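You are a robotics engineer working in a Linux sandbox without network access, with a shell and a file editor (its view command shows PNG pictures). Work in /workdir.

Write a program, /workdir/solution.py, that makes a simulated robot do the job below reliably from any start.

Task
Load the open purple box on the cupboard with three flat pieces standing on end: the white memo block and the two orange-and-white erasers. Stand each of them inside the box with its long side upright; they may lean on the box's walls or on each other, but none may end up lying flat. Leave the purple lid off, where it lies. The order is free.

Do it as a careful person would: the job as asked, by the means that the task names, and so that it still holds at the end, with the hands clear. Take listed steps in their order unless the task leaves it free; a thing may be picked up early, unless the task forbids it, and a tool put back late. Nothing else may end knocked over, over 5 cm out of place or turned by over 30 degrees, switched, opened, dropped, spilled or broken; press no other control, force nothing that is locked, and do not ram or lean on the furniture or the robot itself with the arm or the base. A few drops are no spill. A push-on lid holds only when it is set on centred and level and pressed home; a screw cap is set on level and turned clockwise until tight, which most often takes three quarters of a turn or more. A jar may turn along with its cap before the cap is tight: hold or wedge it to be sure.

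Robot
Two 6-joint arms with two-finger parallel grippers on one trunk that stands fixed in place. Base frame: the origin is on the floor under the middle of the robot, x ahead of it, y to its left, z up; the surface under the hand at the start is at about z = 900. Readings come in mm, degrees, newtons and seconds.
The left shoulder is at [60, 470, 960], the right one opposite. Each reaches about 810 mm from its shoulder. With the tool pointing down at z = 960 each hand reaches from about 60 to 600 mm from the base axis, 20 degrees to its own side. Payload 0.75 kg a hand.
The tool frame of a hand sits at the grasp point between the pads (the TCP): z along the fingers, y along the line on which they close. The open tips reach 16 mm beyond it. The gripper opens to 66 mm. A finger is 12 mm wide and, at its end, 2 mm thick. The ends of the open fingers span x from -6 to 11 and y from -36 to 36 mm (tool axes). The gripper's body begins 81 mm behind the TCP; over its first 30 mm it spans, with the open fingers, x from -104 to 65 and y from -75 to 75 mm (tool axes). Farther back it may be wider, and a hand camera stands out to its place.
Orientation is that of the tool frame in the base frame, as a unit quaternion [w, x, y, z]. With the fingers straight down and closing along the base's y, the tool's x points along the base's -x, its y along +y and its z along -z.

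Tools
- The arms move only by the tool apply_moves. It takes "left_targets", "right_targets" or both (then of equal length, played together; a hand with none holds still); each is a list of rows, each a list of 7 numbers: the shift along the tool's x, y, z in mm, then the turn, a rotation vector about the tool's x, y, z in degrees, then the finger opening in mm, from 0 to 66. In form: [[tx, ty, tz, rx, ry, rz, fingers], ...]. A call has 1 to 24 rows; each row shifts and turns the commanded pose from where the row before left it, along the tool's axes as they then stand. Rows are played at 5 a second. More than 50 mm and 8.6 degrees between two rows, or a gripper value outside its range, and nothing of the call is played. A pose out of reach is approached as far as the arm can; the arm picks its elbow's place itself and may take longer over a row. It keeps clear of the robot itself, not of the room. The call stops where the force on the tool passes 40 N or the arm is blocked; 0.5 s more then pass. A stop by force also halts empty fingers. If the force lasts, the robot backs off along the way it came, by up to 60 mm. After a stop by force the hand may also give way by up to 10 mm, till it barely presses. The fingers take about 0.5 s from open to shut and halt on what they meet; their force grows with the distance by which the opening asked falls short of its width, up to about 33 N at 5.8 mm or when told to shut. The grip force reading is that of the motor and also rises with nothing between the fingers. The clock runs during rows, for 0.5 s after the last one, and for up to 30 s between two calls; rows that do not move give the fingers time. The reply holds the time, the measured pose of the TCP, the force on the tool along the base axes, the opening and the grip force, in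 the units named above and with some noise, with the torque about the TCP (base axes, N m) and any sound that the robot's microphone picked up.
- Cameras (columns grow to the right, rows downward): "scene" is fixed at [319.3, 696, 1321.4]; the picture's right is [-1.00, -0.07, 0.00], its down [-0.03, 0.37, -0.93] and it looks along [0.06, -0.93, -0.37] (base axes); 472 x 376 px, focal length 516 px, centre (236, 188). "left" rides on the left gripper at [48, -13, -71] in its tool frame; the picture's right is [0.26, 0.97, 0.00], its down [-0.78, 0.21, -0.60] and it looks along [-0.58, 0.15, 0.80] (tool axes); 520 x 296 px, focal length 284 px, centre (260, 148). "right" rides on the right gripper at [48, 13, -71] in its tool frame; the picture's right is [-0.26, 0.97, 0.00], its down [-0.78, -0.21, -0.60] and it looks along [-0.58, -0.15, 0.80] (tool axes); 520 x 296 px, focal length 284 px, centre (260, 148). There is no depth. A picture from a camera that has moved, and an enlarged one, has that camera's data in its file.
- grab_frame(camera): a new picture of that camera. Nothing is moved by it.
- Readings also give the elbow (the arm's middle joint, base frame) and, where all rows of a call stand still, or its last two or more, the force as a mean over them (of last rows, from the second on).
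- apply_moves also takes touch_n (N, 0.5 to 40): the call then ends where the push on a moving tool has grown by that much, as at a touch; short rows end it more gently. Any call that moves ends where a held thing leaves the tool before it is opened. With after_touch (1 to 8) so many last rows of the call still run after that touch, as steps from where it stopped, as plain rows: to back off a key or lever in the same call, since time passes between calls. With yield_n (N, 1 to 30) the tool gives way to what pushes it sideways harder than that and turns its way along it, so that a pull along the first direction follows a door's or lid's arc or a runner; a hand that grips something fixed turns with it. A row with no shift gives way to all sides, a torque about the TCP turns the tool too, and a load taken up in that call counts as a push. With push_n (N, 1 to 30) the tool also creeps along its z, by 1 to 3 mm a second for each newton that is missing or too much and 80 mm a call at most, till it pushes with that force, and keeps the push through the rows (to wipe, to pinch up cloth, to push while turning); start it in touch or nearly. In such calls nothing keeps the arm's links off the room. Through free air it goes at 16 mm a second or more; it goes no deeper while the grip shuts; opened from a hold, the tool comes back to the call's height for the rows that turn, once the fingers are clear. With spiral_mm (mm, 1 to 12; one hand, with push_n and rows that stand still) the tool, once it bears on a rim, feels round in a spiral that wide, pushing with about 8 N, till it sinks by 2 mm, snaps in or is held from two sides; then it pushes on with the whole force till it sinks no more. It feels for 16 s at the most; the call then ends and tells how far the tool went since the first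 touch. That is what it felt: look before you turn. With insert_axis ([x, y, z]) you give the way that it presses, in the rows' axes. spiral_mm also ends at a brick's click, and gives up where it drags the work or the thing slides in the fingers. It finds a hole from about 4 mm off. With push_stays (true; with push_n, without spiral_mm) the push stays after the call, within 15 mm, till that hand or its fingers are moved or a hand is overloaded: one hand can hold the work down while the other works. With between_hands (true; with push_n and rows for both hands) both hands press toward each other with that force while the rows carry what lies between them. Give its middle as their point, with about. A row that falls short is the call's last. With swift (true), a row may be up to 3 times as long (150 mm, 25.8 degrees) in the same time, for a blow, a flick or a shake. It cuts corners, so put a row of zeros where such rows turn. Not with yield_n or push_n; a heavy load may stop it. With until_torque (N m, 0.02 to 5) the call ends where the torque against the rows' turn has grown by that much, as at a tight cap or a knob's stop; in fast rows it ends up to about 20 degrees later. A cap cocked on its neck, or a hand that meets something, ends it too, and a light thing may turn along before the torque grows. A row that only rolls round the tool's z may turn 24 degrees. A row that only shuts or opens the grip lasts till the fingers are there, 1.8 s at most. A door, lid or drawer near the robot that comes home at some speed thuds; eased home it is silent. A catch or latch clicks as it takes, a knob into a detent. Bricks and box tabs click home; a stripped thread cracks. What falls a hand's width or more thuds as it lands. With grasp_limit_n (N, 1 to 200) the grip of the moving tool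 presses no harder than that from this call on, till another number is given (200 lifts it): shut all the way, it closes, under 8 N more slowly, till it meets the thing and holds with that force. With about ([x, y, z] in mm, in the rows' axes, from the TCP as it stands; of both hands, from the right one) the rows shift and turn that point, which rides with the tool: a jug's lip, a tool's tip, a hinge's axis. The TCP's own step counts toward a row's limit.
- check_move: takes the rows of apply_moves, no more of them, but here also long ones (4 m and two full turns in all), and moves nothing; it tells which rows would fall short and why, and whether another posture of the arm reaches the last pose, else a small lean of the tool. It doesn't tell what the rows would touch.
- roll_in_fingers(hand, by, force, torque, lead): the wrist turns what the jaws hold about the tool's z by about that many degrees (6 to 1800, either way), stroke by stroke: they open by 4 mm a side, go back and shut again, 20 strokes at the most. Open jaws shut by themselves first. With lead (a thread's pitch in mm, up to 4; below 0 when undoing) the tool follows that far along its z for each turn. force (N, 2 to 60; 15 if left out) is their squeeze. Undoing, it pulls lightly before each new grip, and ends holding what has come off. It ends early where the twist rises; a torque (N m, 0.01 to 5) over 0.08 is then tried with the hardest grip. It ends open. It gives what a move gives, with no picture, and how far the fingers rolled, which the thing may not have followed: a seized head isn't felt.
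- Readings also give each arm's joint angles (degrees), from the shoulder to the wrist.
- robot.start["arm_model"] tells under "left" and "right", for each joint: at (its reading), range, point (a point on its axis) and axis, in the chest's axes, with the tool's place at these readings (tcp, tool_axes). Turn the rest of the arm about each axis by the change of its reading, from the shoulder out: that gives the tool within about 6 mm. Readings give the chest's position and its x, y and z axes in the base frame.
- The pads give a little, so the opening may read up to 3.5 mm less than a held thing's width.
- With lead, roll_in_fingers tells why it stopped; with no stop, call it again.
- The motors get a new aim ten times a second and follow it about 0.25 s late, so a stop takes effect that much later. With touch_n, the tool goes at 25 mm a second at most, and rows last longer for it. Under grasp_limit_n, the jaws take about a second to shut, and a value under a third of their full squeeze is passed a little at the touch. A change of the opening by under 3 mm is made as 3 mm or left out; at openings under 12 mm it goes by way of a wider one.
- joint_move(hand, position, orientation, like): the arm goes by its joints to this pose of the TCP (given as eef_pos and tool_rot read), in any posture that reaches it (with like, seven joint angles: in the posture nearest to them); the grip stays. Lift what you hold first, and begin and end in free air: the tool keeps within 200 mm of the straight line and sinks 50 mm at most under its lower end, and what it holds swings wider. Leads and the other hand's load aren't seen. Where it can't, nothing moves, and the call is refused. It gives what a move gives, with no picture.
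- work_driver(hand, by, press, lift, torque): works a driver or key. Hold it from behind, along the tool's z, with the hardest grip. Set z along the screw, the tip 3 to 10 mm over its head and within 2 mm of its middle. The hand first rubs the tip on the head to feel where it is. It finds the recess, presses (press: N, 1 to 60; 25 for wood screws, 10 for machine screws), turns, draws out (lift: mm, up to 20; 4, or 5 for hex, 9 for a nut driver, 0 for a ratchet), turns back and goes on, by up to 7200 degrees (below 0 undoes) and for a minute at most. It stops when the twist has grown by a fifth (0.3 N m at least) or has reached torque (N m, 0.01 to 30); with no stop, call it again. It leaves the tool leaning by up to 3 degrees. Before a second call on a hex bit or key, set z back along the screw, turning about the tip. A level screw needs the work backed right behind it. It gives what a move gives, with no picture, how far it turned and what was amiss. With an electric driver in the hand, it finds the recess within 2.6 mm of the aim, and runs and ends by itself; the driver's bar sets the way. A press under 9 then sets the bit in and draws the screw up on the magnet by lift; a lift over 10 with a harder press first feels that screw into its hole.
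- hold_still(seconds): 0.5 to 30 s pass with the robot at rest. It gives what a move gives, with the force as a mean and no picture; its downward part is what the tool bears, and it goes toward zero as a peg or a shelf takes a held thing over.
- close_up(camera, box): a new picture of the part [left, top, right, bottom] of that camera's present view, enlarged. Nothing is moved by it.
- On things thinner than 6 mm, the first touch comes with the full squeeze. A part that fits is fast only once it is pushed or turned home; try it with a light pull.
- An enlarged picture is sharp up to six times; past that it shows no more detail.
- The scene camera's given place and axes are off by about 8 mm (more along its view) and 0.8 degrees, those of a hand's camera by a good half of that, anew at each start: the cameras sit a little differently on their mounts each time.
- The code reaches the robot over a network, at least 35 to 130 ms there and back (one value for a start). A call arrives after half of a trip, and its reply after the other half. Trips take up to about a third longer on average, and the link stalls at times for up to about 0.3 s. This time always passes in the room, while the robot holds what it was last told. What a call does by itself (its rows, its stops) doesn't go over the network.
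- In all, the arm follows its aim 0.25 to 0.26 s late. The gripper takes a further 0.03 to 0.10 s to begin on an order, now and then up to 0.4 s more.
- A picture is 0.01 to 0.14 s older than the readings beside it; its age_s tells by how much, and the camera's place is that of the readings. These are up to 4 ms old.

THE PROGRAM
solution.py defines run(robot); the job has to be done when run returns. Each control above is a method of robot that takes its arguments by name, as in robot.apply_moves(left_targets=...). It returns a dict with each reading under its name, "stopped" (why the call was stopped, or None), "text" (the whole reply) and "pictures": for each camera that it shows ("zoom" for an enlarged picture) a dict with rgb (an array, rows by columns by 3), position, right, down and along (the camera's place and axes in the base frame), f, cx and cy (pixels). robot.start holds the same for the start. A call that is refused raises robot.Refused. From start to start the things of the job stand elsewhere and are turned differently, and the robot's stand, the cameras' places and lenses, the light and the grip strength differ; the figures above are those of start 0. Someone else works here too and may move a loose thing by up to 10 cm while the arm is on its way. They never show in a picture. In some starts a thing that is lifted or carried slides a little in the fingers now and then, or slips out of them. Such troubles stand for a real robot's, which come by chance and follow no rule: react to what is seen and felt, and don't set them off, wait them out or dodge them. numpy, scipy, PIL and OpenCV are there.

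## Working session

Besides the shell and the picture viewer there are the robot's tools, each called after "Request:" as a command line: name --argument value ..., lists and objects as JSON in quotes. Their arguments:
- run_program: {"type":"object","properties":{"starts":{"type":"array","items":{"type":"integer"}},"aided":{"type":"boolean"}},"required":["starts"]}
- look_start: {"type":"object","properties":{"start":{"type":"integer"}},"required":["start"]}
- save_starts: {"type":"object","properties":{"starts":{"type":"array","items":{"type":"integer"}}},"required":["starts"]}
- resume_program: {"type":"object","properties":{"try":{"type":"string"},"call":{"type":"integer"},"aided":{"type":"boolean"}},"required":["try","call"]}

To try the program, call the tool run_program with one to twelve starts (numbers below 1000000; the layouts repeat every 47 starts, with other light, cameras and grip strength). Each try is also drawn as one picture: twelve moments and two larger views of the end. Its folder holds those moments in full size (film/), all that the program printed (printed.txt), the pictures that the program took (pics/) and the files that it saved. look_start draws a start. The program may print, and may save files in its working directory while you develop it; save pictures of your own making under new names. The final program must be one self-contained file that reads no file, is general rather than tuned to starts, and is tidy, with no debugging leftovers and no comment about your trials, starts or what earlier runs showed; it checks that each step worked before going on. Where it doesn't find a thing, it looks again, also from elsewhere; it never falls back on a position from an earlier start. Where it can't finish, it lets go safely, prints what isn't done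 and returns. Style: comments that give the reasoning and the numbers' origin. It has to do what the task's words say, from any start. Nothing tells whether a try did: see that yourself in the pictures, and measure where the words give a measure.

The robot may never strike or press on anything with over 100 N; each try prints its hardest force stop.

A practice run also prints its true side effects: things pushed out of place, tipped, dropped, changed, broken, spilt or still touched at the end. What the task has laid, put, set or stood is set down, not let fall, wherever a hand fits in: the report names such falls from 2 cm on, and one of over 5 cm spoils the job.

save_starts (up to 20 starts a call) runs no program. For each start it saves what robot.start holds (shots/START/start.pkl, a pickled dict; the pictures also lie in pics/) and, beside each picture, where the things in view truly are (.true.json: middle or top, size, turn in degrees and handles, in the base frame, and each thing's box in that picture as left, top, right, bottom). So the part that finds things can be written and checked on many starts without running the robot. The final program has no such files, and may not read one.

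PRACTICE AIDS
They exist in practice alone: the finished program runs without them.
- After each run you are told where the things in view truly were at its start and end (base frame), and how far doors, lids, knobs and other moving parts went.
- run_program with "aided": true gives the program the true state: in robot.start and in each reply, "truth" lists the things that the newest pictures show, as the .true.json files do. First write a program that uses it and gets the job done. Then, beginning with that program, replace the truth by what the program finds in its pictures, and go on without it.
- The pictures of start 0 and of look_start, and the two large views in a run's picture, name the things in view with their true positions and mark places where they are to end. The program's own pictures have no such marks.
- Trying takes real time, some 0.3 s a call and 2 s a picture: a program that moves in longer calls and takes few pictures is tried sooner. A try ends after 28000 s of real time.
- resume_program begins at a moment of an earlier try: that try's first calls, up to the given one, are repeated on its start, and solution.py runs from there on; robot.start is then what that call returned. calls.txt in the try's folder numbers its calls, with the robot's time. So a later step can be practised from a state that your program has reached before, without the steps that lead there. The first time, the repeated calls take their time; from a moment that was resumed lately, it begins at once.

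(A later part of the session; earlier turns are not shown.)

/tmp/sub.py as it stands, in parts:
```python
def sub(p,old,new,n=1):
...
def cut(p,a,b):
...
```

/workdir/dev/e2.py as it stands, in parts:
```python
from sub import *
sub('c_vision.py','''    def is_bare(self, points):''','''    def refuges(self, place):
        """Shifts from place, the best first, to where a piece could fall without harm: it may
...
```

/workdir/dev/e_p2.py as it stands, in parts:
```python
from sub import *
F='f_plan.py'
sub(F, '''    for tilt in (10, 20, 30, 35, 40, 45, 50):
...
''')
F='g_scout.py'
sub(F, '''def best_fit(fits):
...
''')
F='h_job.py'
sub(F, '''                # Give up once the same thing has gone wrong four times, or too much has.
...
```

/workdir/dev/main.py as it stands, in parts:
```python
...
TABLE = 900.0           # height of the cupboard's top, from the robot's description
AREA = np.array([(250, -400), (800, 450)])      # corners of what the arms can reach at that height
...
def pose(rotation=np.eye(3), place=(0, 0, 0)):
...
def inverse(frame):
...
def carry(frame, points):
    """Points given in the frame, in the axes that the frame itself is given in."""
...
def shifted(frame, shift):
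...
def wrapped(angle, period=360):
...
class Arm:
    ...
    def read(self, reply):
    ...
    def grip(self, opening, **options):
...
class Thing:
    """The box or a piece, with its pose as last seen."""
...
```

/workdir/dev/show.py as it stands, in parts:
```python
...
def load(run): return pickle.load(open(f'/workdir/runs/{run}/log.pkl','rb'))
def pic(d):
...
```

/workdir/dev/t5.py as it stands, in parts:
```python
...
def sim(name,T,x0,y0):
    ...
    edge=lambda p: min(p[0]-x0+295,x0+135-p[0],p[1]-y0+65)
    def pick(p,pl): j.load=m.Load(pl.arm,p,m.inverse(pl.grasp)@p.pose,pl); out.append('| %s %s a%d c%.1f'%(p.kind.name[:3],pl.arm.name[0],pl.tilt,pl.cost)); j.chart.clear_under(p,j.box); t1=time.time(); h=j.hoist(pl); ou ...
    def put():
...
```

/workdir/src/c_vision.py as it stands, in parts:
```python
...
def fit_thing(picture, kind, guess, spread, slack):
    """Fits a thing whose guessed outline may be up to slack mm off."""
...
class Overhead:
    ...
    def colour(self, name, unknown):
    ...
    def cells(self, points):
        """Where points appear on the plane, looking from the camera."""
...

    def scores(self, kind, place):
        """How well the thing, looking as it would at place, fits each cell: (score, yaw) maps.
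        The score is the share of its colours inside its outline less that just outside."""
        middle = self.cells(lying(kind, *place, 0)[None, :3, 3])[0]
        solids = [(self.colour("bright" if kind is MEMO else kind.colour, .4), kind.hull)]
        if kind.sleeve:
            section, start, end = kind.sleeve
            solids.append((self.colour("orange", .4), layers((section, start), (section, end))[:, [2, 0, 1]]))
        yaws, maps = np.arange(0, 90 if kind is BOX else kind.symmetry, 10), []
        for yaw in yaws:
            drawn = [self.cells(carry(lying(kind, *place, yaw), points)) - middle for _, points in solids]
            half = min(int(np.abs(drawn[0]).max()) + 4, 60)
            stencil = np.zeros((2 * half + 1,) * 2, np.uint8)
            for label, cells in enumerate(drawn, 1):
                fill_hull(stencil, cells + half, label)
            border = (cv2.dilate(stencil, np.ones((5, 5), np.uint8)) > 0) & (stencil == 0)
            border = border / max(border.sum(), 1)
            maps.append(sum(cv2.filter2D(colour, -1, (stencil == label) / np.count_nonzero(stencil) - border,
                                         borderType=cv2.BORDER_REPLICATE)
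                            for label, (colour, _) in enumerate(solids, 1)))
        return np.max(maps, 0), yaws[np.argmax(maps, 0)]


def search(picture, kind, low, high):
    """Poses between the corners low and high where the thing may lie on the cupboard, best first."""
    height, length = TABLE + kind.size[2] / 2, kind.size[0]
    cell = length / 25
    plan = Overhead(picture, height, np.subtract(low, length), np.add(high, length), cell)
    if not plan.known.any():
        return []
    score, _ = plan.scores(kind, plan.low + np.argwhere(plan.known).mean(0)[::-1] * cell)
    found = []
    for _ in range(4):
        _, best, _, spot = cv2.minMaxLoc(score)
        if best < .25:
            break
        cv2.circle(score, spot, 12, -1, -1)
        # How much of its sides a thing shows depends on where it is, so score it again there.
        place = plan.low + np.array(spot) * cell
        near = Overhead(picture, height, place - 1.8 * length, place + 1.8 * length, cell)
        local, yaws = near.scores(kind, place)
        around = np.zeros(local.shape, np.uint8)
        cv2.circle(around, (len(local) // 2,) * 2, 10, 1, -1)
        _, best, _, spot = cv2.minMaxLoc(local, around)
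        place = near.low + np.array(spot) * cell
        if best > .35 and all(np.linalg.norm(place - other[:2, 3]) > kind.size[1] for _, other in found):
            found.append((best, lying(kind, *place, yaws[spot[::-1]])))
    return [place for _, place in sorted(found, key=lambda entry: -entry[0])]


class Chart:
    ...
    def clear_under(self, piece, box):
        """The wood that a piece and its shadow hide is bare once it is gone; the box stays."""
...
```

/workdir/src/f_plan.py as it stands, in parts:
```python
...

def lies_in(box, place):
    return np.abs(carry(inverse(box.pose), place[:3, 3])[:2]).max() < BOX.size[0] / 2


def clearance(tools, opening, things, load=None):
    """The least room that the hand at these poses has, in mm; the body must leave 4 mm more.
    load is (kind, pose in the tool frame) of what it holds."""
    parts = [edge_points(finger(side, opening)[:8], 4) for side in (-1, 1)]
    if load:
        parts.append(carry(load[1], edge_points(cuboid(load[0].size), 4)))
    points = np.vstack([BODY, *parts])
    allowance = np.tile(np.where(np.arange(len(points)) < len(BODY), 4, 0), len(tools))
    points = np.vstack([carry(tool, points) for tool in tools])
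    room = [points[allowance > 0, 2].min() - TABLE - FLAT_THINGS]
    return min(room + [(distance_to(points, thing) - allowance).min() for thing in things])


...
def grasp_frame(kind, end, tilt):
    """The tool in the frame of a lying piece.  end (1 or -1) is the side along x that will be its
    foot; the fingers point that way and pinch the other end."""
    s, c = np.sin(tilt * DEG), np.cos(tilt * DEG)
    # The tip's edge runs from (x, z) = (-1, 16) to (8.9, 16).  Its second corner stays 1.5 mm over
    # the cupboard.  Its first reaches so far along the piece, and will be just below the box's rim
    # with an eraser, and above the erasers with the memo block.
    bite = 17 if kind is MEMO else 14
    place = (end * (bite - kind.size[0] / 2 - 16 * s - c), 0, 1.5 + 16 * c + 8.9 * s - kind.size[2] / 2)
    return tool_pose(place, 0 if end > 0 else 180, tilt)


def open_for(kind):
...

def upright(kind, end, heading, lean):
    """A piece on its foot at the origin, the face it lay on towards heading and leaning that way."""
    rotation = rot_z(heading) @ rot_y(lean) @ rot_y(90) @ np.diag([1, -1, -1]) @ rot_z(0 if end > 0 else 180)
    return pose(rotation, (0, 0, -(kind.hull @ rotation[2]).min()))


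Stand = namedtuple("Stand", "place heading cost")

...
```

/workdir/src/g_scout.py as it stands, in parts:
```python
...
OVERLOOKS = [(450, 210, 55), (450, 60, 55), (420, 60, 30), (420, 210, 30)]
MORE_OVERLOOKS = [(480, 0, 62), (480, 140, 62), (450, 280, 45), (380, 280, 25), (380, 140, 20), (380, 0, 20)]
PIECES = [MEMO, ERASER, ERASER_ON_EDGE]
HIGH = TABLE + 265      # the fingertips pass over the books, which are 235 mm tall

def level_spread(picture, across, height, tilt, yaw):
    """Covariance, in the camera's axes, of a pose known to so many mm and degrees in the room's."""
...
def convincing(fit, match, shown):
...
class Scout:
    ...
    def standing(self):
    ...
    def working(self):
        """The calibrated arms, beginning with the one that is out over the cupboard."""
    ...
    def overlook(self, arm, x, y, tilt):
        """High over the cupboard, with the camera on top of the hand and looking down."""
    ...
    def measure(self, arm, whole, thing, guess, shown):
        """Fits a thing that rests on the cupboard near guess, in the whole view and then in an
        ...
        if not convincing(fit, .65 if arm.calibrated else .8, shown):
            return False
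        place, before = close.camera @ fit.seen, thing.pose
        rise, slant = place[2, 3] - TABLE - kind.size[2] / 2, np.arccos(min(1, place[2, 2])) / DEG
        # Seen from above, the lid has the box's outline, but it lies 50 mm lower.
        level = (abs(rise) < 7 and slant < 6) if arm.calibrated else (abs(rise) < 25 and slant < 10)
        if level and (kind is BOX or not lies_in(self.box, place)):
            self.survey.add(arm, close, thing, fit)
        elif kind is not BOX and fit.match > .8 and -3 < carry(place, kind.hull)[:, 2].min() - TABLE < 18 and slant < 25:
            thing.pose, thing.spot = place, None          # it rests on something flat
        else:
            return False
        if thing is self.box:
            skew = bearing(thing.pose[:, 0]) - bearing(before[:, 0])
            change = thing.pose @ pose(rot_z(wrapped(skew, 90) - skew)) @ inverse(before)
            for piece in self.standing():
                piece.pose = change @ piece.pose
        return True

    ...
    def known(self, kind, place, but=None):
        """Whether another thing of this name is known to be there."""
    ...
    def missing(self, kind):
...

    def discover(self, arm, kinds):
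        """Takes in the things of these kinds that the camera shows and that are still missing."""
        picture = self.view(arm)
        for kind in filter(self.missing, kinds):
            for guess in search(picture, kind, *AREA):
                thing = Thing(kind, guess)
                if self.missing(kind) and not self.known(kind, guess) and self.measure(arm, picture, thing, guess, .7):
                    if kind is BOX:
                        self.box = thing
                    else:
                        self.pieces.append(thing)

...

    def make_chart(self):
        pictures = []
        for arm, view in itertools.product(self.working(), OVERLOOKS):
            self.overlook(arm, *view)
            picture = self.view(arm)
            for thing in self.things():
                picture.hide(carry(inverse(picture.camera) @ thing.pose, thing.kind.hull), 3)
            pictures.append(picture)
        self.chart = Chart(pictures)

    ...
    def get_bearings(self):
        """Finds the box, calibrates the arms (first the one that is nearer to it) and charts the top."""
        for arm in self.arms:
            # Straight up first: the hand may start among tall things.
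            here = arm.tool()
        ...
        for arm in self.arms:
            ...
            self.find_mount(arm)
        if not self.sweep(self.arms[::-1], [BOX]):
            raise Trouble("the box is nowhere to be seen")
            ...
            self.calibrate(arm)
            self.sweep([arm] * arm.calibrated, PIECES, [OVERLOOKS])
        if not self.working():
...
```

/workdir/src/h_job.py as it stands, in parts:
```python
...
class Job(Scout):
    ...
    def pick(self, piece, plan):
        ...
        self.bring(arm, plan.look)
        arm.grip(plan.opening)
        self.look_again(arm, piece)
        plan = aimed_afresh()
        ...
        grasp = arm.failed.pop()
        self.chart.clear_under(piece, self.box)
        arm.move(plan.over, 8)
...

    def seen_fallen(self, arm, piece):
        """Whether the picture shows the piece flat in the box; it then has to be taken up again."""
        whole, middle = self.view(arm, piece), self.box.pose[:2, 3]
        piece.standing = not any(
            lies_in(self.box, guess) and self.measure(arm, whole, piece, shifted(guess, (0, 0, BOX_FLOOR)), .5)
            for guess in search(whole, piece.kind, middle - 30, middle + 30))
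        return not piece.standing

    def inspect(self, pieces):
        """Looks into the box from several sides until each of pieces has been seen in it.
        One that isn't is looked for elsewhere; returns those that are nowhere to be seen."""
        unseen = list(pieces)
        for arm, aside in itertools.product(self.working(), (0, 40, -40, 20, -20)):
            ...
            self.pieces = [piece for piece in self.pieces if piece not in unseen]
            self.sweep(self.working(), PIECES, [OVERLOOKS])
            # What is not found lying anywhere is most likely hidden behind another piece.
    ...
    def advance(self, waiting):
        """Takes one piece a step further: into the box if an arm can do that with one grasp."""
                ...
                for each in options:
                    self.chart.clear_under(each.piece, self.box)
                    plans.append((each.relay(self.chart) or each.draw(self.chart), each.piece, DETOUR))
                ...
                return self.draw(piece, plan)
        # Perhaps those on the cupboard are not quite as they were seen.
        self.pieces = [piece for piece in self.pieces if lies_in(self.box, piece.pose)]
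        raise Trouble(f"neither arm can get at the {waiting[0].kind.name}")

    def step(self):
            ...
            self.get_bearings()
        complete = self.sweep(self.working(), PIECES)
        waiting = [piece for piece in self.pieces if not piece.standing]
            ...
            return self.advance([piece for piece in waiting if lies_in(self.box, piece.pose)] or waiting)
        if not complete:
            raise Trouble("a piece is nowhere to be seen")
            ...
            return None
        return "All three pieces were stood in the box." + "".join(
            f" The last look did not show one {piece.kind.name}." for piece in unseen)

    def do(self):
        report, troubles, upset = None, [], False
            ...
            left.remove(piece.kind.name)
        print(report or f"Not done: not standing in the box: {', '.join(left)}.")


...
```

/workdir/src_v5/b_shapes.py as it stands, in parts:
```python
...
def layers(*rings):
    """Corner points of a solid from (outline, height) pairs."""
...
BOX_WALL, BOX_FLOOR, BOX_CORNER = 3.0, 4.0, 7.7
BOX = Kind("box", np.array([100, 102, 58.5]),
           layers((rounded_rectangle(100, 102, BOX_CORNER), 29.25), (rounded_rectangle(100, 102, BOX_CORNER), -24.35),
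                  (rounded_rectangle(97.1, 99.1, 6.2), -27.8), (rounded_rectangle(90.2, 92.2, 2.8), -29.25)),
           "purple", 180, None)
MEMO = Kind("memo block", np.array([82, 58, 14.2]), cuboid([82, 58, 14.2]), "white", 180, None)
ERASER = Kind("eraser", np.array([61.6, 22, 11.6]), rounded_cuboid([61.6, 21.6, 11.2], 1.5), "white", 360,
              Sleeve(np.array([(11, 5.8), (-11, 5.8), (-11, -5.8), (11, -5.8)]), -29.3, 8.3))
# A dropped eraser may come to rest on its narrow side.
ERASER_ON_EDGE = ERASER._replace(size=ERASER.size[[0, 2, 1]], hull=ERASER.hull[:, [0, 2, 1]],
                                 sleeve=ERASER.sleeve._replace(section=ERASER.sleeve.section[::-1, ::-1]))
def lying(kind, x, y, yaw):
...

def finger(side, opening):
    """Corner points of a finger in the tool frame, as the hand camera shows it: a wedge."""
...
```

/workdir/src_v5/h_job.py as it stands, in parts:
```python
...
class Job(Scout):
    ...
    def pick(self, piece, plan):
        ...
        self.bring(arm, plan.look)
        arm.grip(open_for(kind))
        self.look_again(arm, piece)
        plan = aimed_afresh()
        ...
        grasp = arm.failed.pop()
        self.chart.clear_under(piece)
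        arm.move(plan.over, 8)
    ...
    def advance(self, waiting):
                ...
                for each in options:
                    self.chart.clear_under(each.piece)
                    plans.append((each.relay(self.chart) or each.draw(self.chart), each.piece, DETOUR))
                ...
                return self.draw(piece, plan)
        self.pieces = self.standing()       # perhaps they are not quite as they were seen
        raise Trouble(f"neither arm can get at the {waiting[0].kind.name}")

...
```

```bash
cd /workdir; cp src_v5/f_plan.py src_v5/c_vision.py src/; sed -i 's/j.chart.clear_under(p,j.box)/j.chart.clear_under(p)/' dev/t5.py; cd dev; python3 - <<'EOF'
from sub import *
F='f_plan.py'
sub(F,'''def clearance(tools,''','''def lies_in(box, place):
    return np.abs(carry(inverse(box.pose), place[:3, 3])[:2]).max() < BOX.size[0] / 2


def clearance(tools,''')
up=cut(F,'def upright(','Stand = namedtuple')
sub(F,up,'')
sub(F,'''    # The tip's edge runs from (x, z) = (-1, 16) to (8.9, 16).  Its second corner stays 1.5 mm over
    # the cupboard.  Its first reaches so far along the piece, and will be just below the box's rim
    # with an eraser, and above the erasers with the memo block.
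    bite = 17 if kind is MEMO else 14
    place = (end * (bite - kind.size[0] / 2 - 16 * s - c), 0, 1.5 + 16 * c + 8.9 * s - kind.size[2] / 2)
''','''    # The tip's edge runs from (x, z) = (-1, 16) to (8.9, 16).  Its second corner stays 1.5 mm over
    # the cupboard, and 21 mm at most under the piece's top.  Its first reaches so far along the piece,
    # and will be just below the box's rim with an eraser, and above the erasers with the memo block.
    height, bite = max(1.5, kind.size[2] - 21), 17 if kind is MEMO else 14
    place = (end * (bite - kind.size[0] / 2 - 16 * s - c), 0, height + 16 * c + 8.9 * s - kind.size[2] / 2)
''')
F='b_shapes.py'
sub(F,'''# A dropped eraser may come to rest on its narrow side.
''','''# A dropped piece may come to rest on its narrow side.
MEMO_ON_EDGE = MEMO._replace(size=MEMO.size[[0, 2, 1]], hull=MEMO.hull[:, [0, 2, 1]])
''')
sub(F,'''def finger(side''',up+'''def resting(kind, end, x, y, yaw):
    """On the cupboard: flat if end is 0, or else on that end, its upper face turned to the robot."""
    return shifted(upright(kind, end, wrapped(yaw, 180), 0), (x, y, TABLE)) if end else lying(kind, x, y, yaw)


def finger(side''')
F='c_vision.py'
sub(F,'''    def scores(self, kind, place):''','''    def scores(self, kind, end, place):''')
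sub(F,'''self.cells(lying(kind, *place, 0)[None, :3, 3])[0]''','''self.cells(resting(kind, end, *place, 0)[None, :3, 3])[0]''')
sub(F,'''        solids = [(self.colour("bright" if kind is MEMO else kind.colour, .4), kind.hull)]
        if kind.sleeve:
            section, start, end = kind.sleeve
            solids.append((self.colour("orange", .4), layers((section, start), (section, end))[:, [2, 0, 1]]))
''','''        solids = [(self.colour("bright" if kind is MEMO and not end else kind.colour, .4), kind.hull)]
        if kind.sleeve:
            section, first, last = kind.sleeve
            solids.append((self.colour("orange", .4), layers((section, first), (section, last))[:, [2, 0, 1]]))
''')
sub(F,'''carry(lying(kind, *place, yaw), points)''','''carry(resting(kind, end, *place, yaw), points)''')
sub(F,'''def search(picture, kind, low, high):
    """Poses between the corners low and high where the thing may lie on the cupboard, best first."""
    height, length = TABLE + kind.size[2] / 2, kind.size[0]
''','''def search(picture, kind, low, high, end=0):
    """Poses between the corners low and high where the thing may rest on the cupboard, best first."""
    height, length = resting(kind, end, 0, 0, 0)[2, 3], kind.size[0]
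''')
sub(F,'plan.scores(kind, plan.low','plan.scores(kind, end, plan.low')
sub(F,'near.scores(kind, place)','near.scores(kind, end, place)')
sub(F,'lying(kind, *place, yaws[spot[::-1]])','resting(kind, end, *place, yaws[spot[::-1]])')
F='g_scout.py'
sub(F,'''PIECES = [MEMO, ERASER, ERASER_ON_EDGE]
''','''# What to look for, as (kind, the end that it stands on or 0): pieces lying, and as a fall may leave them.
LYING = [(MEMO, 0), (ERASER, 0), (ERASER_ON_EDGE, 0)]
UPENDED = [(MEMO, 1), (MEMO_ON_EDGE, 0), (ERASER, 1), (ERASER, -1)]
''')
sub(F,'''        elif kind is not BOX and fit.match > .8 and -3 < carry(place, kind.hull)[:, 2].min() - TABLE < 18 and slant < 25:
            thing.pose, thing.spot = place, None          # it rests on something flat
''','''        elif kind is not BOX and fit.match > .8 and -4 < carry(place, kind.hull)[:, 2].min() - TABLE < 18:
            thing.pose, thing.spot = place, None          # it stands on end, or rests on something flat
''')
sub(F,cut(F,'    def discover(','    def make_chart'),'''    def discover(self, arm, wanted):
        """Takes in those of the wanted things that the camera shows and that are still missing."""
        picture = self.view(arm)
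        for kind, end in wanted:
            for guess in search(picture, kind, *AREA, end) if self.missing(kind) else []:
                thing = Thing(kind, guess)
                if self.missing(kind) and not self.known(kind, guess) and self.measure(arm, picture, thing, guess, .7):
                    if kind is BOX:
                        self.box = thing
                    else:
                        self.pieces.append(thing)

    def sweep(self, arms, wanted, rounds=(OVERLOOKS, MORE_OVERLOOKS)):
        """Looks over the cupboard, from more and more places, until nothing wanted is missing."""
        def complete():
            return not any(self.missing(kind) for kind, _ in wanted)

        for views, arm in itertools.product(rounds, arms):
            for view in views:
                if not complete():
                    self.overlook(arm, *view)
                    self.discover(arm, wanted)
        return complete()

''')
sub(F,'self.sweep(self.arms[::-1], [BOX])','self.sweep(self.arms[::-1], [(BOX, 0)])')
sub(F,'arm.calibrated, PIECES,','arm.calibrated, LYING,')
F='h_job.py'
sub(F,'arm.grip(plan.opening)\n        self.look_again','arm.grip(open_for(kind))\n        self.look_again')
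sub(F,'clear_under(piece, self.box)','clear_under(piece)')
sub(F,'clear_under(each.piece, self.box)','clear_under(each.piece)')
sub(F,cut(F,'    def seen_fallen(','    def inspect('),'''    def seen_fallen(self, arm, piece):
        """Whether the picture shows the piece flat on the box's floor."""
        whole, middle = self.view(arm, piece), self.box.pose[:2, 3]
        for guess in search(whole, piece.kind, middle - 30, middle + 30):
            guess = shifted(guess, (0, 0, BOX_FLOOR))
            fit = fit_thing(whole, piece.kind, inverse(whole.camera) @ guess, level_spread(whole, 10, 1, 1, 10), 6)
            if lies_in(self.box, guess) and convincing(fit, .75, .6):
                piece.pose, piece.standing = whole.camera @ fit.seen, False
                return True
        return False

''')
sub(F,'self.sweep(self.working(), PIECES, [OVERLOOKS])','self.sweep(self.working(), LYING, [OVERLOOKS])')
sub(F,'''        # Perhaps those on the cupboard are not quite as they were seen.
        self.pieces = [piece for piece in self.pieces if lies_in(self.box, piece.pose)]
''','''        self.pieces = self.standing()       # perhaps they are not quite as they were seen
''')
sub(F,cut(F,'        complete = self.sweep(','        if not complete'),'''        complete = self.sweep(self.working(), LYING) or self.sweep(self.working(), UPENDED)
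        waiting = [piece for piece in self.pieces if not piece.standing]
        for piece in waiting:
            # Only upright fingers get down between the walls, and with those the arms don't reach so far.
            if lies_in(self.box, piece.pose):
                return f"One {piece.kind.name} has fallen in the box, where the fingers can't get at it."
        if waiting:
            return self.advance(waiting)
''')
sub(F,cut(F,'        return "All three pieces','    def do('),'''        return "All three pieces were stood in the box." + "".join(
            f" The last look did not show one {piece.kind.name}." for piece in unseen)

''')
sub(F,'''        print(report or f"Not done: not standing in the box: {', '.join(left)}.")
''','''        if report:
            print(report)
        if left:
            print(f"Not done: not standing in the box: {', '.join(left)}.")
''')
EOF
cd ..; ./build.sh; grep -n "PIECES" src/*.py dev/*.py | cut -c1-120; sed -n '/def step/,$p' src/h_job.py
cd dev; python3 - <<'EOF'
from show import *
# offline: the fallen check, and the search for the memo on end, on the pictures of run 040
for run in ['040_start147','040_start151','040_start158','040_start165','040_start141','040_start168']:
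    L=load(run); import re
    ids=[int(x) for x in re.findall(r'fallen#(\d+)',open(f'../runs/{run}/log.txt').read())][:8]
    box=[np.array(x.split(),float) for x in re.findall(r'box [\d./]+ spot \d+ dc \S+ \[([^\]]*)\]',open(f'../runs/{run}/log.txt').read())][-1]
    out=[]
    for i in ids:
        if L['pics'][i]['shot']['f']>400: i-=1
        p=pic(L['pics'][i]); r=[]
        for g in m.search(p,m.ERASER,box[:2]-30,box[:2]+30):
            g=m.shifted(g,(0,0,4)); f=m.fit_thing(p,m.ERASER,m.inverse(p.camera)@g,m.level_spread(p,10,1,1,10),6)
            r.append(f and '%.2f/%.2f'%(f.match,f.shown))
        out.append((i,r))
    print(run,out)
L=load('040_start168')
for i in range(294,312):
    p=pic(L['pics'][i])
    if L['pics'][i]['shot']['f']>400: continue
    for k,e in m.UPENDED:
        for g in m.search(p,k,*m.AREA,e):
            f=m.fit_thing(p,k,m.inverse(p.camera)@g,m.level_spread(p,20,3,1.5,10),8)
            if f and f.match>.4: print(i,k.name,k.size,e,g[:3,3].round(),'%.2f/%.2f'%(f.match,f.shown),(p.camera@f.seen)[:3,3].round())
EOF
```

```text
dev/e2.py:41:            self.sweep([arm] * arm.calibrated, PIECES, [OVERLOOKS])
dev/probe_drag.py:21:    j=m.Job(robot); j.get_bearings(); j.sweep(j.working(),m.PIECES); L=j.arms[0]
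dev/probe_drag2.py:20:    j.arms=j.arms; j.get_bearings(); j.sweep(j.working(),m.PIECES)
    def step(self):
        """Does the next thing that is needed.  At the end returns what there is to report."""
        if self.chart is None:
            self.get_bearings()
        complete = self.sweep(self.working(), LYING) or self.sweep(self.working(), UPENDED)
        waiting = [piece for piece in self.pieces if not piece.standing]
        for piece in waiting:
            # Only upright fingers get down between the walls, and with those the arms don't reach so far.
            if lies_in(self.box, piece.pose):
                return f"One {piece.kind.name} has fallen in the box, where the fingers can't get at it."
        if waiting:
            return self.advance(waiting)
        if not complete:
            raise Trouble("a piece is nowhere to be seen")
        unseen = self.inspect(self.pieces)
        if len(self.standing()) < 3:
            return None
        return "All three pieces were stood in the box." + "".join(
            f" The last look did not show one {piece.kind.name}." for piece in unseen)

    def do(self):
        report, troubles, upset = None, [], False
        for _ in range(60):
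            try:
                if upset:
                    self.recover()
                    upset = False
                # Give up once the same thing has gone wrong six times, or too much has.
                if report or len(troubles) > 20 or any(troubles.count(each) > 5 for each in troubles):
                    for arm in self.arms:
                        self.park(arm)
                    break
                report = self.step()
            except Trouble as trouble:
                print(f"Trouble: {trouble}.")
                troubles.append(str(trouble))
                upset = True
        left = [MEMO.name, ERASER.name, ERASER.name]
        for piece in self.standing():
            left.remove(piece.kind.name)
        if report:
            print(report)
        if left:
            print(f"Not done: not standing in the box: {', '.join(left)}.")


def run(robot):
    Job(robot).do()
040_start147 [(79, ['0.95/0.89'])]
040_start151 [(95, ['0.73/1.00', '0.90/1.00']), (101, ['0.68/1.00']), (107, ['0.88/1.00', '0.92/0.93']), (113, ['0.97/1.00']), (119, ['0.94/1.00']), (125, ['0.90/1.00']), (306, []), (315, [])]
040_start158 [(78, []), (83, ['0.77/0.73']), (89, ['0.69/1.00'])]
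040_start165 [(83, ['0.97/0.79']), (89, ['0.72/0.94']), (95, ['0.83/0.87']), (101, ['0.82/1.00']), (107, ['0.89/1.00']), (113, ['0.65/0.78'])]
040_start141 [(82, ['0.88/0.74']), (88, ['0.91/1.00'])]
040_start168 [(112, ['0.97/0.86']), (118, ['0.89/0.84']), (124, ['0.65/0.95']), (130, ['0.91/0.92']), (136, ['0.86/1.00']), (142, []), (147, []), (152, ['0.63/0.92'])]
294 memo block [82.  58.  14.2] 1 [430. 240. 941.] 0.98/1.00 [429. 242. 941.]
294 memo block [82.  14.2 58. ] 0 [427. 243. 929.] 0.67/1.00 [420. 242. 930.]
294 eraser [61.6 22.  11.6] 1 [684.  95. 931.] 0.83/1.00 [685.  93. 927.]
294 eraser [61.6 22.  11.6] -1 [689.  93. 931.] 0.91/1.00 [692.  90. 925.]
295 memo block [82.  14.2 58. ] 0 [742. -10. 929.] 0.50/0.68 [740.  -4. 932.]
295 eraser [61.6 22.  11.6] -1 [686. 100. 931.] 0.56/1.00 [691. 100. 929.]
297 memo block [82.  58.  14.2] 1 [430. 243. 941.] 1.00/0.69 [429. 242. 941.]
297 memo block [82.  58.  14.2] 1 [283. 122. 941.] 0.78/1.00 [280. 121. 939.]
297 memo block [82.  58.  14.2] 1 [283.   7. 941.] 0.73/1.00 [281.   4. 940.]
297 memo block [82.  14.2 58. ] 0 [276. 131. 929.] 0.82/1.00 [277. 133. 933.]
297 memo block [82.  14.2 58. ] 0 [276. -10. 929.] 0.75/1.00 [277. -10. 933.]
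297 memo block [82.  14.2 58. ] 0 [424. 253. 929.] 0.95/0.57 [419. 241. 941.]
299 memo block [82.  58.  14.2] 1 [427. 243. 941.] 1.00/1.00 [429. 242. 941.]
299 memo block [82.  58.  14.2] 1 [293. 204. 941.] 0.79/1.00 [286. 205. 939.]
299 memo block [82.  14.2 58. ] 0 [427. 243. 929.] 0.72/1.00 [419. 242. 930.]
299 memo block [82.  14.2 58. ] 0 [283. 213. 929.] 0.82/1.00 [278. 214. 925.]
301 memo block [82.  58.  14.2] 1 [ 562. -226.  941.] 0.41/1.00 [ 564. -226.  945.]
301 eraser [61.6 22.  11.6] 1 [681. 103. 931.] 0.81/1.00 [682. 104. 929.]
301 eraser [61.6 22.  11.6] -1 [681. 103. 931.] 0.71/1.00 [689. 113. 933.]
302 memo block [82.  14.2 58. ] 0 [739.   3. 929.] 0.53/0.68 [742.  -6. 927.]
302 eraser [61.6 22.  11.6] 1 [684. 103. 931.] 0.58/1.00 [681. 105. 929.]
302 eraser [61.6 22.  11.6] -1 [684. 103. 931.] 0.63/1.00 [689. 106. 926.]
303 memo block [82.  58.  14.2] 1 [ 289. -121.  941.] 0.79/1.00 [ 281. -123.  939.]
303 memo block [82.  58.  14.2] 1 [430. 243. 941.] 1.00/0.39 [429. 240. 944.]
303 memo block [82.  14.2 58. ] 0 [ 276. -138.  929.] 0.75/1.00 [ 277. -135.  932.]
305 memo block [82.  58.  14.2] 1 [ 296. -210.  941.] 0.50/1.00 [ 295. -214.  942.]
305 memo block [82.  14.2 58. ] 0 [ 280. -216.  929.] 0.52/1.00 [ 279. -221.  928.]
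307 memo block [82.  14.2 58. ] 0 [742. 249. 929.] 0.54/0.71 [742. 249. 929.]
307 eraser [61.6 22.  11.6] 1 [681.  98. 931.] 0.87/1.00 [679.  97. 934.]
307 eraser [61.6 22.  11.6] -1 [686.  95. 931.] 0.84/1.00 [687.  95. 929.]
308 memo block [82.  58.  14.2] 1 [430. 240. 941.] 0.98/1.00 [429. 241. 941.]
308 memo block [82.  14.2 58. ] 0 [437. 240. 929.] 0.70/1.00 [438. 240. 930.]
308 memo block [82.  14.2 58. ] 0 [421. 236. 929.] 0.67/1.00 [418. 237. 931.]
308 eraser [61.6 22.  11.6] 1 [681.  90. 931.] 0.56/1.00 [681.  91. 927.]
308 eraser [61.6 22.  11.6] -1 [684.  90. 931.] 0.69/0.85 [687.  86. 931.]
309 memo block [82.  58.  14.2] 1 [427. 243. 941.] 0.95/1.00 [429. 242. 942.]
309 memo block [82.  58.  14.2] 1 [283. 256. 941.] 0.66/1.00 [278. 261. 940.]
309 memo block [82.  58.  14.2] 1 [204. 348. 941.] 0.42/1.00 [204. 346. 937.]
309 memo block [82.  14.2 58. ] 0 [424. 236. 929.] 0.69/1.00 [421. 238. 931.]
309 memo block [82.  14.2 58. ] 0 [270. 266. 929.] 0.74/1.00 [275. 271. 936.]
309 memo block [82.  14.2 58. ] 0 [201. 345. 929.] 0.43/1.00 [202. 335. 927.]
310 memo block [82.  58.  14.2] 1 [280. 161. 941.] 0.68/1.00 [279. 162. 940.]
310 memo block [82.  58.  14.2] 1 [427. 243. 941.] 0.93/0.52 [428. 242. 941.]
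310 memo block [82.  58.  14.2] 1 [280.  46. 941.] 0.72/1.00 [279.  43. 941.]
310 memo block [82.  14.2 58. ] 0 [270. 171. 929.] 0.70/1.00 [276. 173. 935.]
310 memo block [82.  14.2 58. ] 0 [270.  26. 929.] 0.82/0.90 [276.  29. 936.]
311 memo block [82.  58.  14.2] 1 [263. 118. 941.] 0.55/0.85 [265. 118. 942.]
311 memo block [82.  14.2 58. ] 0 [253. 125. 929.] 0.69/0.72 [253. 130. 929.]
311 memo block [82.  14.2 58. ] 0 [257.  -6. 929.] 0.51/1.00 [255.  -8. 930.]
311 memo block [82.  14.2 58. ] 0 [ 480. -190.  929.] 0.62/0.39 [ 482. -199.  928.]
```

```bash
cd /workdir; ls; wc -l src/*; cat src/a_head.py src/b_shapes.py
```

```text
build.sh
chk.py
dev
fallback_024.py
lg.sh
mont.py
pics
runs
shots
solution.py
src
src_v1
src_v2
src_v3
src_v4
src_v5
start0
summ.py
tile.py
  105 src/a_head.py
   72 src/b_shapes.py
  327 src/c_vision.py
  268 src/d_arm.py
   83 src/e_world.py
  320 src/f_plan.py
  290 src/g_scout.py
  429 src/h_job.py
 1894 total
"""Stand the memo block and the two erasers on end in the open purple box.

A piece that lies flat is pinched across its width near one end, with the hand leaning towards
the other end.  Rolled over by half a turn and leant a little further, the same grasp holds the
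piece upright, and the fingers stay above the box's rim while it is set down.

The joint readings are off by some degrees, so each arm is first calibrated by looking at the box
from several postures, and every grasp and placing is aimed from a fresh, close picture.

Lengths are in mm and angles in degrees.  A pose is a 4 x 4 matrix, in the base frame unless its
name or description says otherwise.
"""
import functools
import itertools
from collections import namedtuple

import cv2
import numpy as np
from scipy.spatial.transform import Rotation

TABLE = 900.0           # height of the cupboard's top, from the robot's description
AREA = np.array([(250, -400), (800, 450)])      # corners of what the arms can reach at that height
DEG = np.pi / 180


class Trouble(Exception):
    """A step did not work; the message says what was seen or felt."""


class Overload(Trouble):
    """A move was stopped by the force reading."""


# ----------------------------------------------------------------------------------- geometry

def rot_y(angle):
    c, s = np.cos(angle * DEG), np.sin(angle * DEG)
    return np.array([[c, 0, s], [0, 1, 0], [-s, 0, c]])


def rot_z(angle):
    c, s = np.cos(angle * DEG), np.sin(angle * DEG)
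    return np.array([[c, -s, 0], [s, c, 0], [0, 0, 1]])


def turn(vector):
    return Rotation.from_rotvec(vector, degrees=True).as_matrix()


def turn_vector(rotation):
    return Rotation.from_matrix(rotation).as_rotvec(degrees=True)


def pose(rotation=np.eye(3), place=(0, 0, 0)):
    matrix = np.eye(4)
    matrix[:3, :3], matrix[:3, 3] = rotation, place
    return matrix


def inverse(frame):
    return pose(frame[:3, :3].T, -frame[:3, :3].T @ frame[:3, 3])


def carry(frame, points):
    """Points given in the frame, in the axes that the frame itself is given in."""
    return points @ frame[:3, :3].T + frame[:3, 3]


def shifted(frame, shift):
    return pose(frame[:3, :3], frame[:3, 3] + shift)


def nudged(frame, change):
    """The frame shifted by change[:3] and turned about its own origin by change[3:]."""
    return pose(turn(change[3:]) @ frame[:3, :3], frame[:3, 3] + change[:3])


def difference(frame, start):
    """The change that nudges start onto frame."""
    return np.r_[frame[:3, 3] - start[:3, 3], turn_vector(frame[:3, :3] @ start[:3, :3].T)]


def both_blocks(rotation):
    """Turns a change (shift and turn) into other axes."""
    return np.kron(np.eye(2), rotation)


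def bearing(vector):
    return np.arctan2(vector[1], vector[0]) / DEG


def wrapped(angle, period=360):
    return (angle + period / 2) % period - period / 2


def ramp(value, zero, one):
    return np.clip((value - zero) / (one - zero), 0, 1)


def tool_pose(place, heading, tilt, roll=0):
    """Fingers down, then leant by tilt to point along heading; the camera is underneath at
    roll 0 and on top at roll 180."""
    return pose(rot_z(heading) @ rot_y(180 - tilt) @ rot_z(roll), place)


# ------------------------------------------------------------------------------------- shapes
# Sizes were measured by fitting these models to enlarged pictures.  The frame of a thing sits in
# its middle, with x along its length and z across its thickness (the box's: upwards).

def rounded_rectangle(width, depth, radius, steps=4):
    arc = np.linspace(0, np.pi / 2, steps)
    corners = [(1, 1), (-1, 1), (-1, -1), (1, -1)]
    return np.vstack([np.c_[x * (width / 2 - radius) + radius * np.cos(arc + i * np.pi / 2),
                            y * (depth / 2 - radius) + radius * np.sin(arc + i * np.pi / 2)]
                      for i, (x, y) in enumerate(corners)])


def layers(*rings):
    """Corner points of a solid from (outline, height) pairs."""
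    return np.vstack([np.c_[ring, np.full(len(ring), height)] for ring, height in rings])


def cuboid(size):
    return np.array(list(itertools.product((-.5, .5), repeat=3))) * size


def rounded_cuboid(size, radius):
    length, width, thickness = size
    rings = []
    for end, angle in itertools.product((-1, 1), (0, 45 * DEG, 90 * DEG)):
        inset = radius * (1 - np.cos(angle))
        rings.append((rounded_rectangle(length - 2 * inset, width - 2 * inset, radius - inset + .01, 3),
                      end * (thickness / 2 - radius + radius * np.sin(angle))))
    return layers(*rings)


# size: the bounding box; hull: corner points; colour: of the hull's outline;
# symmetry: the turn about z after which it looks the same; sleeve: a band round it, or None.
Kind = namedtuple("Kind", "name size hull colour symmetry sleeve")
Sleeve = namedtuple("Sleeve", "section start end")

BOX_WALL, BOX_FLOOR, BOX_CORNER = 3.0, 4.0, 7.7
BOX = Kind("box", np.array([100, 102, 58.5]),
           layers((rounded_rectangle(100, 102, BOX_CORNER), 29.25), (rounded_rectangle(100, 102, BOX_CORNER), -24.35),
                  (rounded_rectangle(97.1, 99.1, 6.2), -27.8), (rounded_rectangle(90.2, 92.2, 2.8), -29.25)),
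           "purple", 180, None)
MEMO = Kind("memo block", np.array([82, 58, 14.2]), cuboid([82, 58, 14.2]), "white", 180, None)
ERASER = Kind("eraser", np.array([61.6, 22, 11.6]), rounded_cuboid([61.6, 21.6, 11.2], 1.5), "white", 360,
              Sleeve(np.array([(11, 5.8), (-11, 5.8), (-11, -5.8), (11, -5.8)]), -29.3, 8.3))
# A dropped piece may come to rest on its narrow side.
MEMO_ON_EDGE = MEMO._replace(size=MEMO.size[[0, 2, 1]], hull=MEMO.hull[:, [0, 2, 1]])
ERASER_ON_EDGE = ERASER._replace(size=ERASER.size[[0, 2, 1]], hull=ERASER.hull[:, [0, 2, 1]],
                                 sleeve=ERASER.sleeve._replace(section=ERASER.sleeve.section[::-1, ::-1]))


def lying(kind, x, y, yaw):
    return pose(rot_z(yaw), (x, y, TABLE + kind.size[2] / 2))


def upright(kind, end, heading, lean):
    """A piece on its foot at the origin, the face it lay on towards heading and leaning that way."""
    rotation = rot_z(heading) @ rot_y(lean) @ rot_y(90) @ np.diag([1, -1, -1]) @ rot_z(0 if end > 0 else 180)
    return pose(rotation, (0, 0, -(kind.hull @ rotation[2]).min()))


def resting(kind, end, x, y, yaw):
    """On the cupboard: flat if end is 0, or else on that end, its upper face turned to the robot."""
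    return shifted(upright(kind, end, wrapped(yaw, 180), 0), (x, y, TABLE)) if end else lying(kind, x, y, yaw)


def finger(side, opening):
    """Corner points of a finger in the tool frame, as the hand camera shows it: a wedge."""
    sections = [(16, (-1.05, 8.9), (0, 1.8)), (-30, (-17.2, 18.1), (4.3, 21.9)),
                (-50, (-24.2, 22.1), (6.2, 30.6))]
    return np.array([(x, side * (opening / 2 + y), z) for z, xs, ys in sections for x in xs for y in ys])
```

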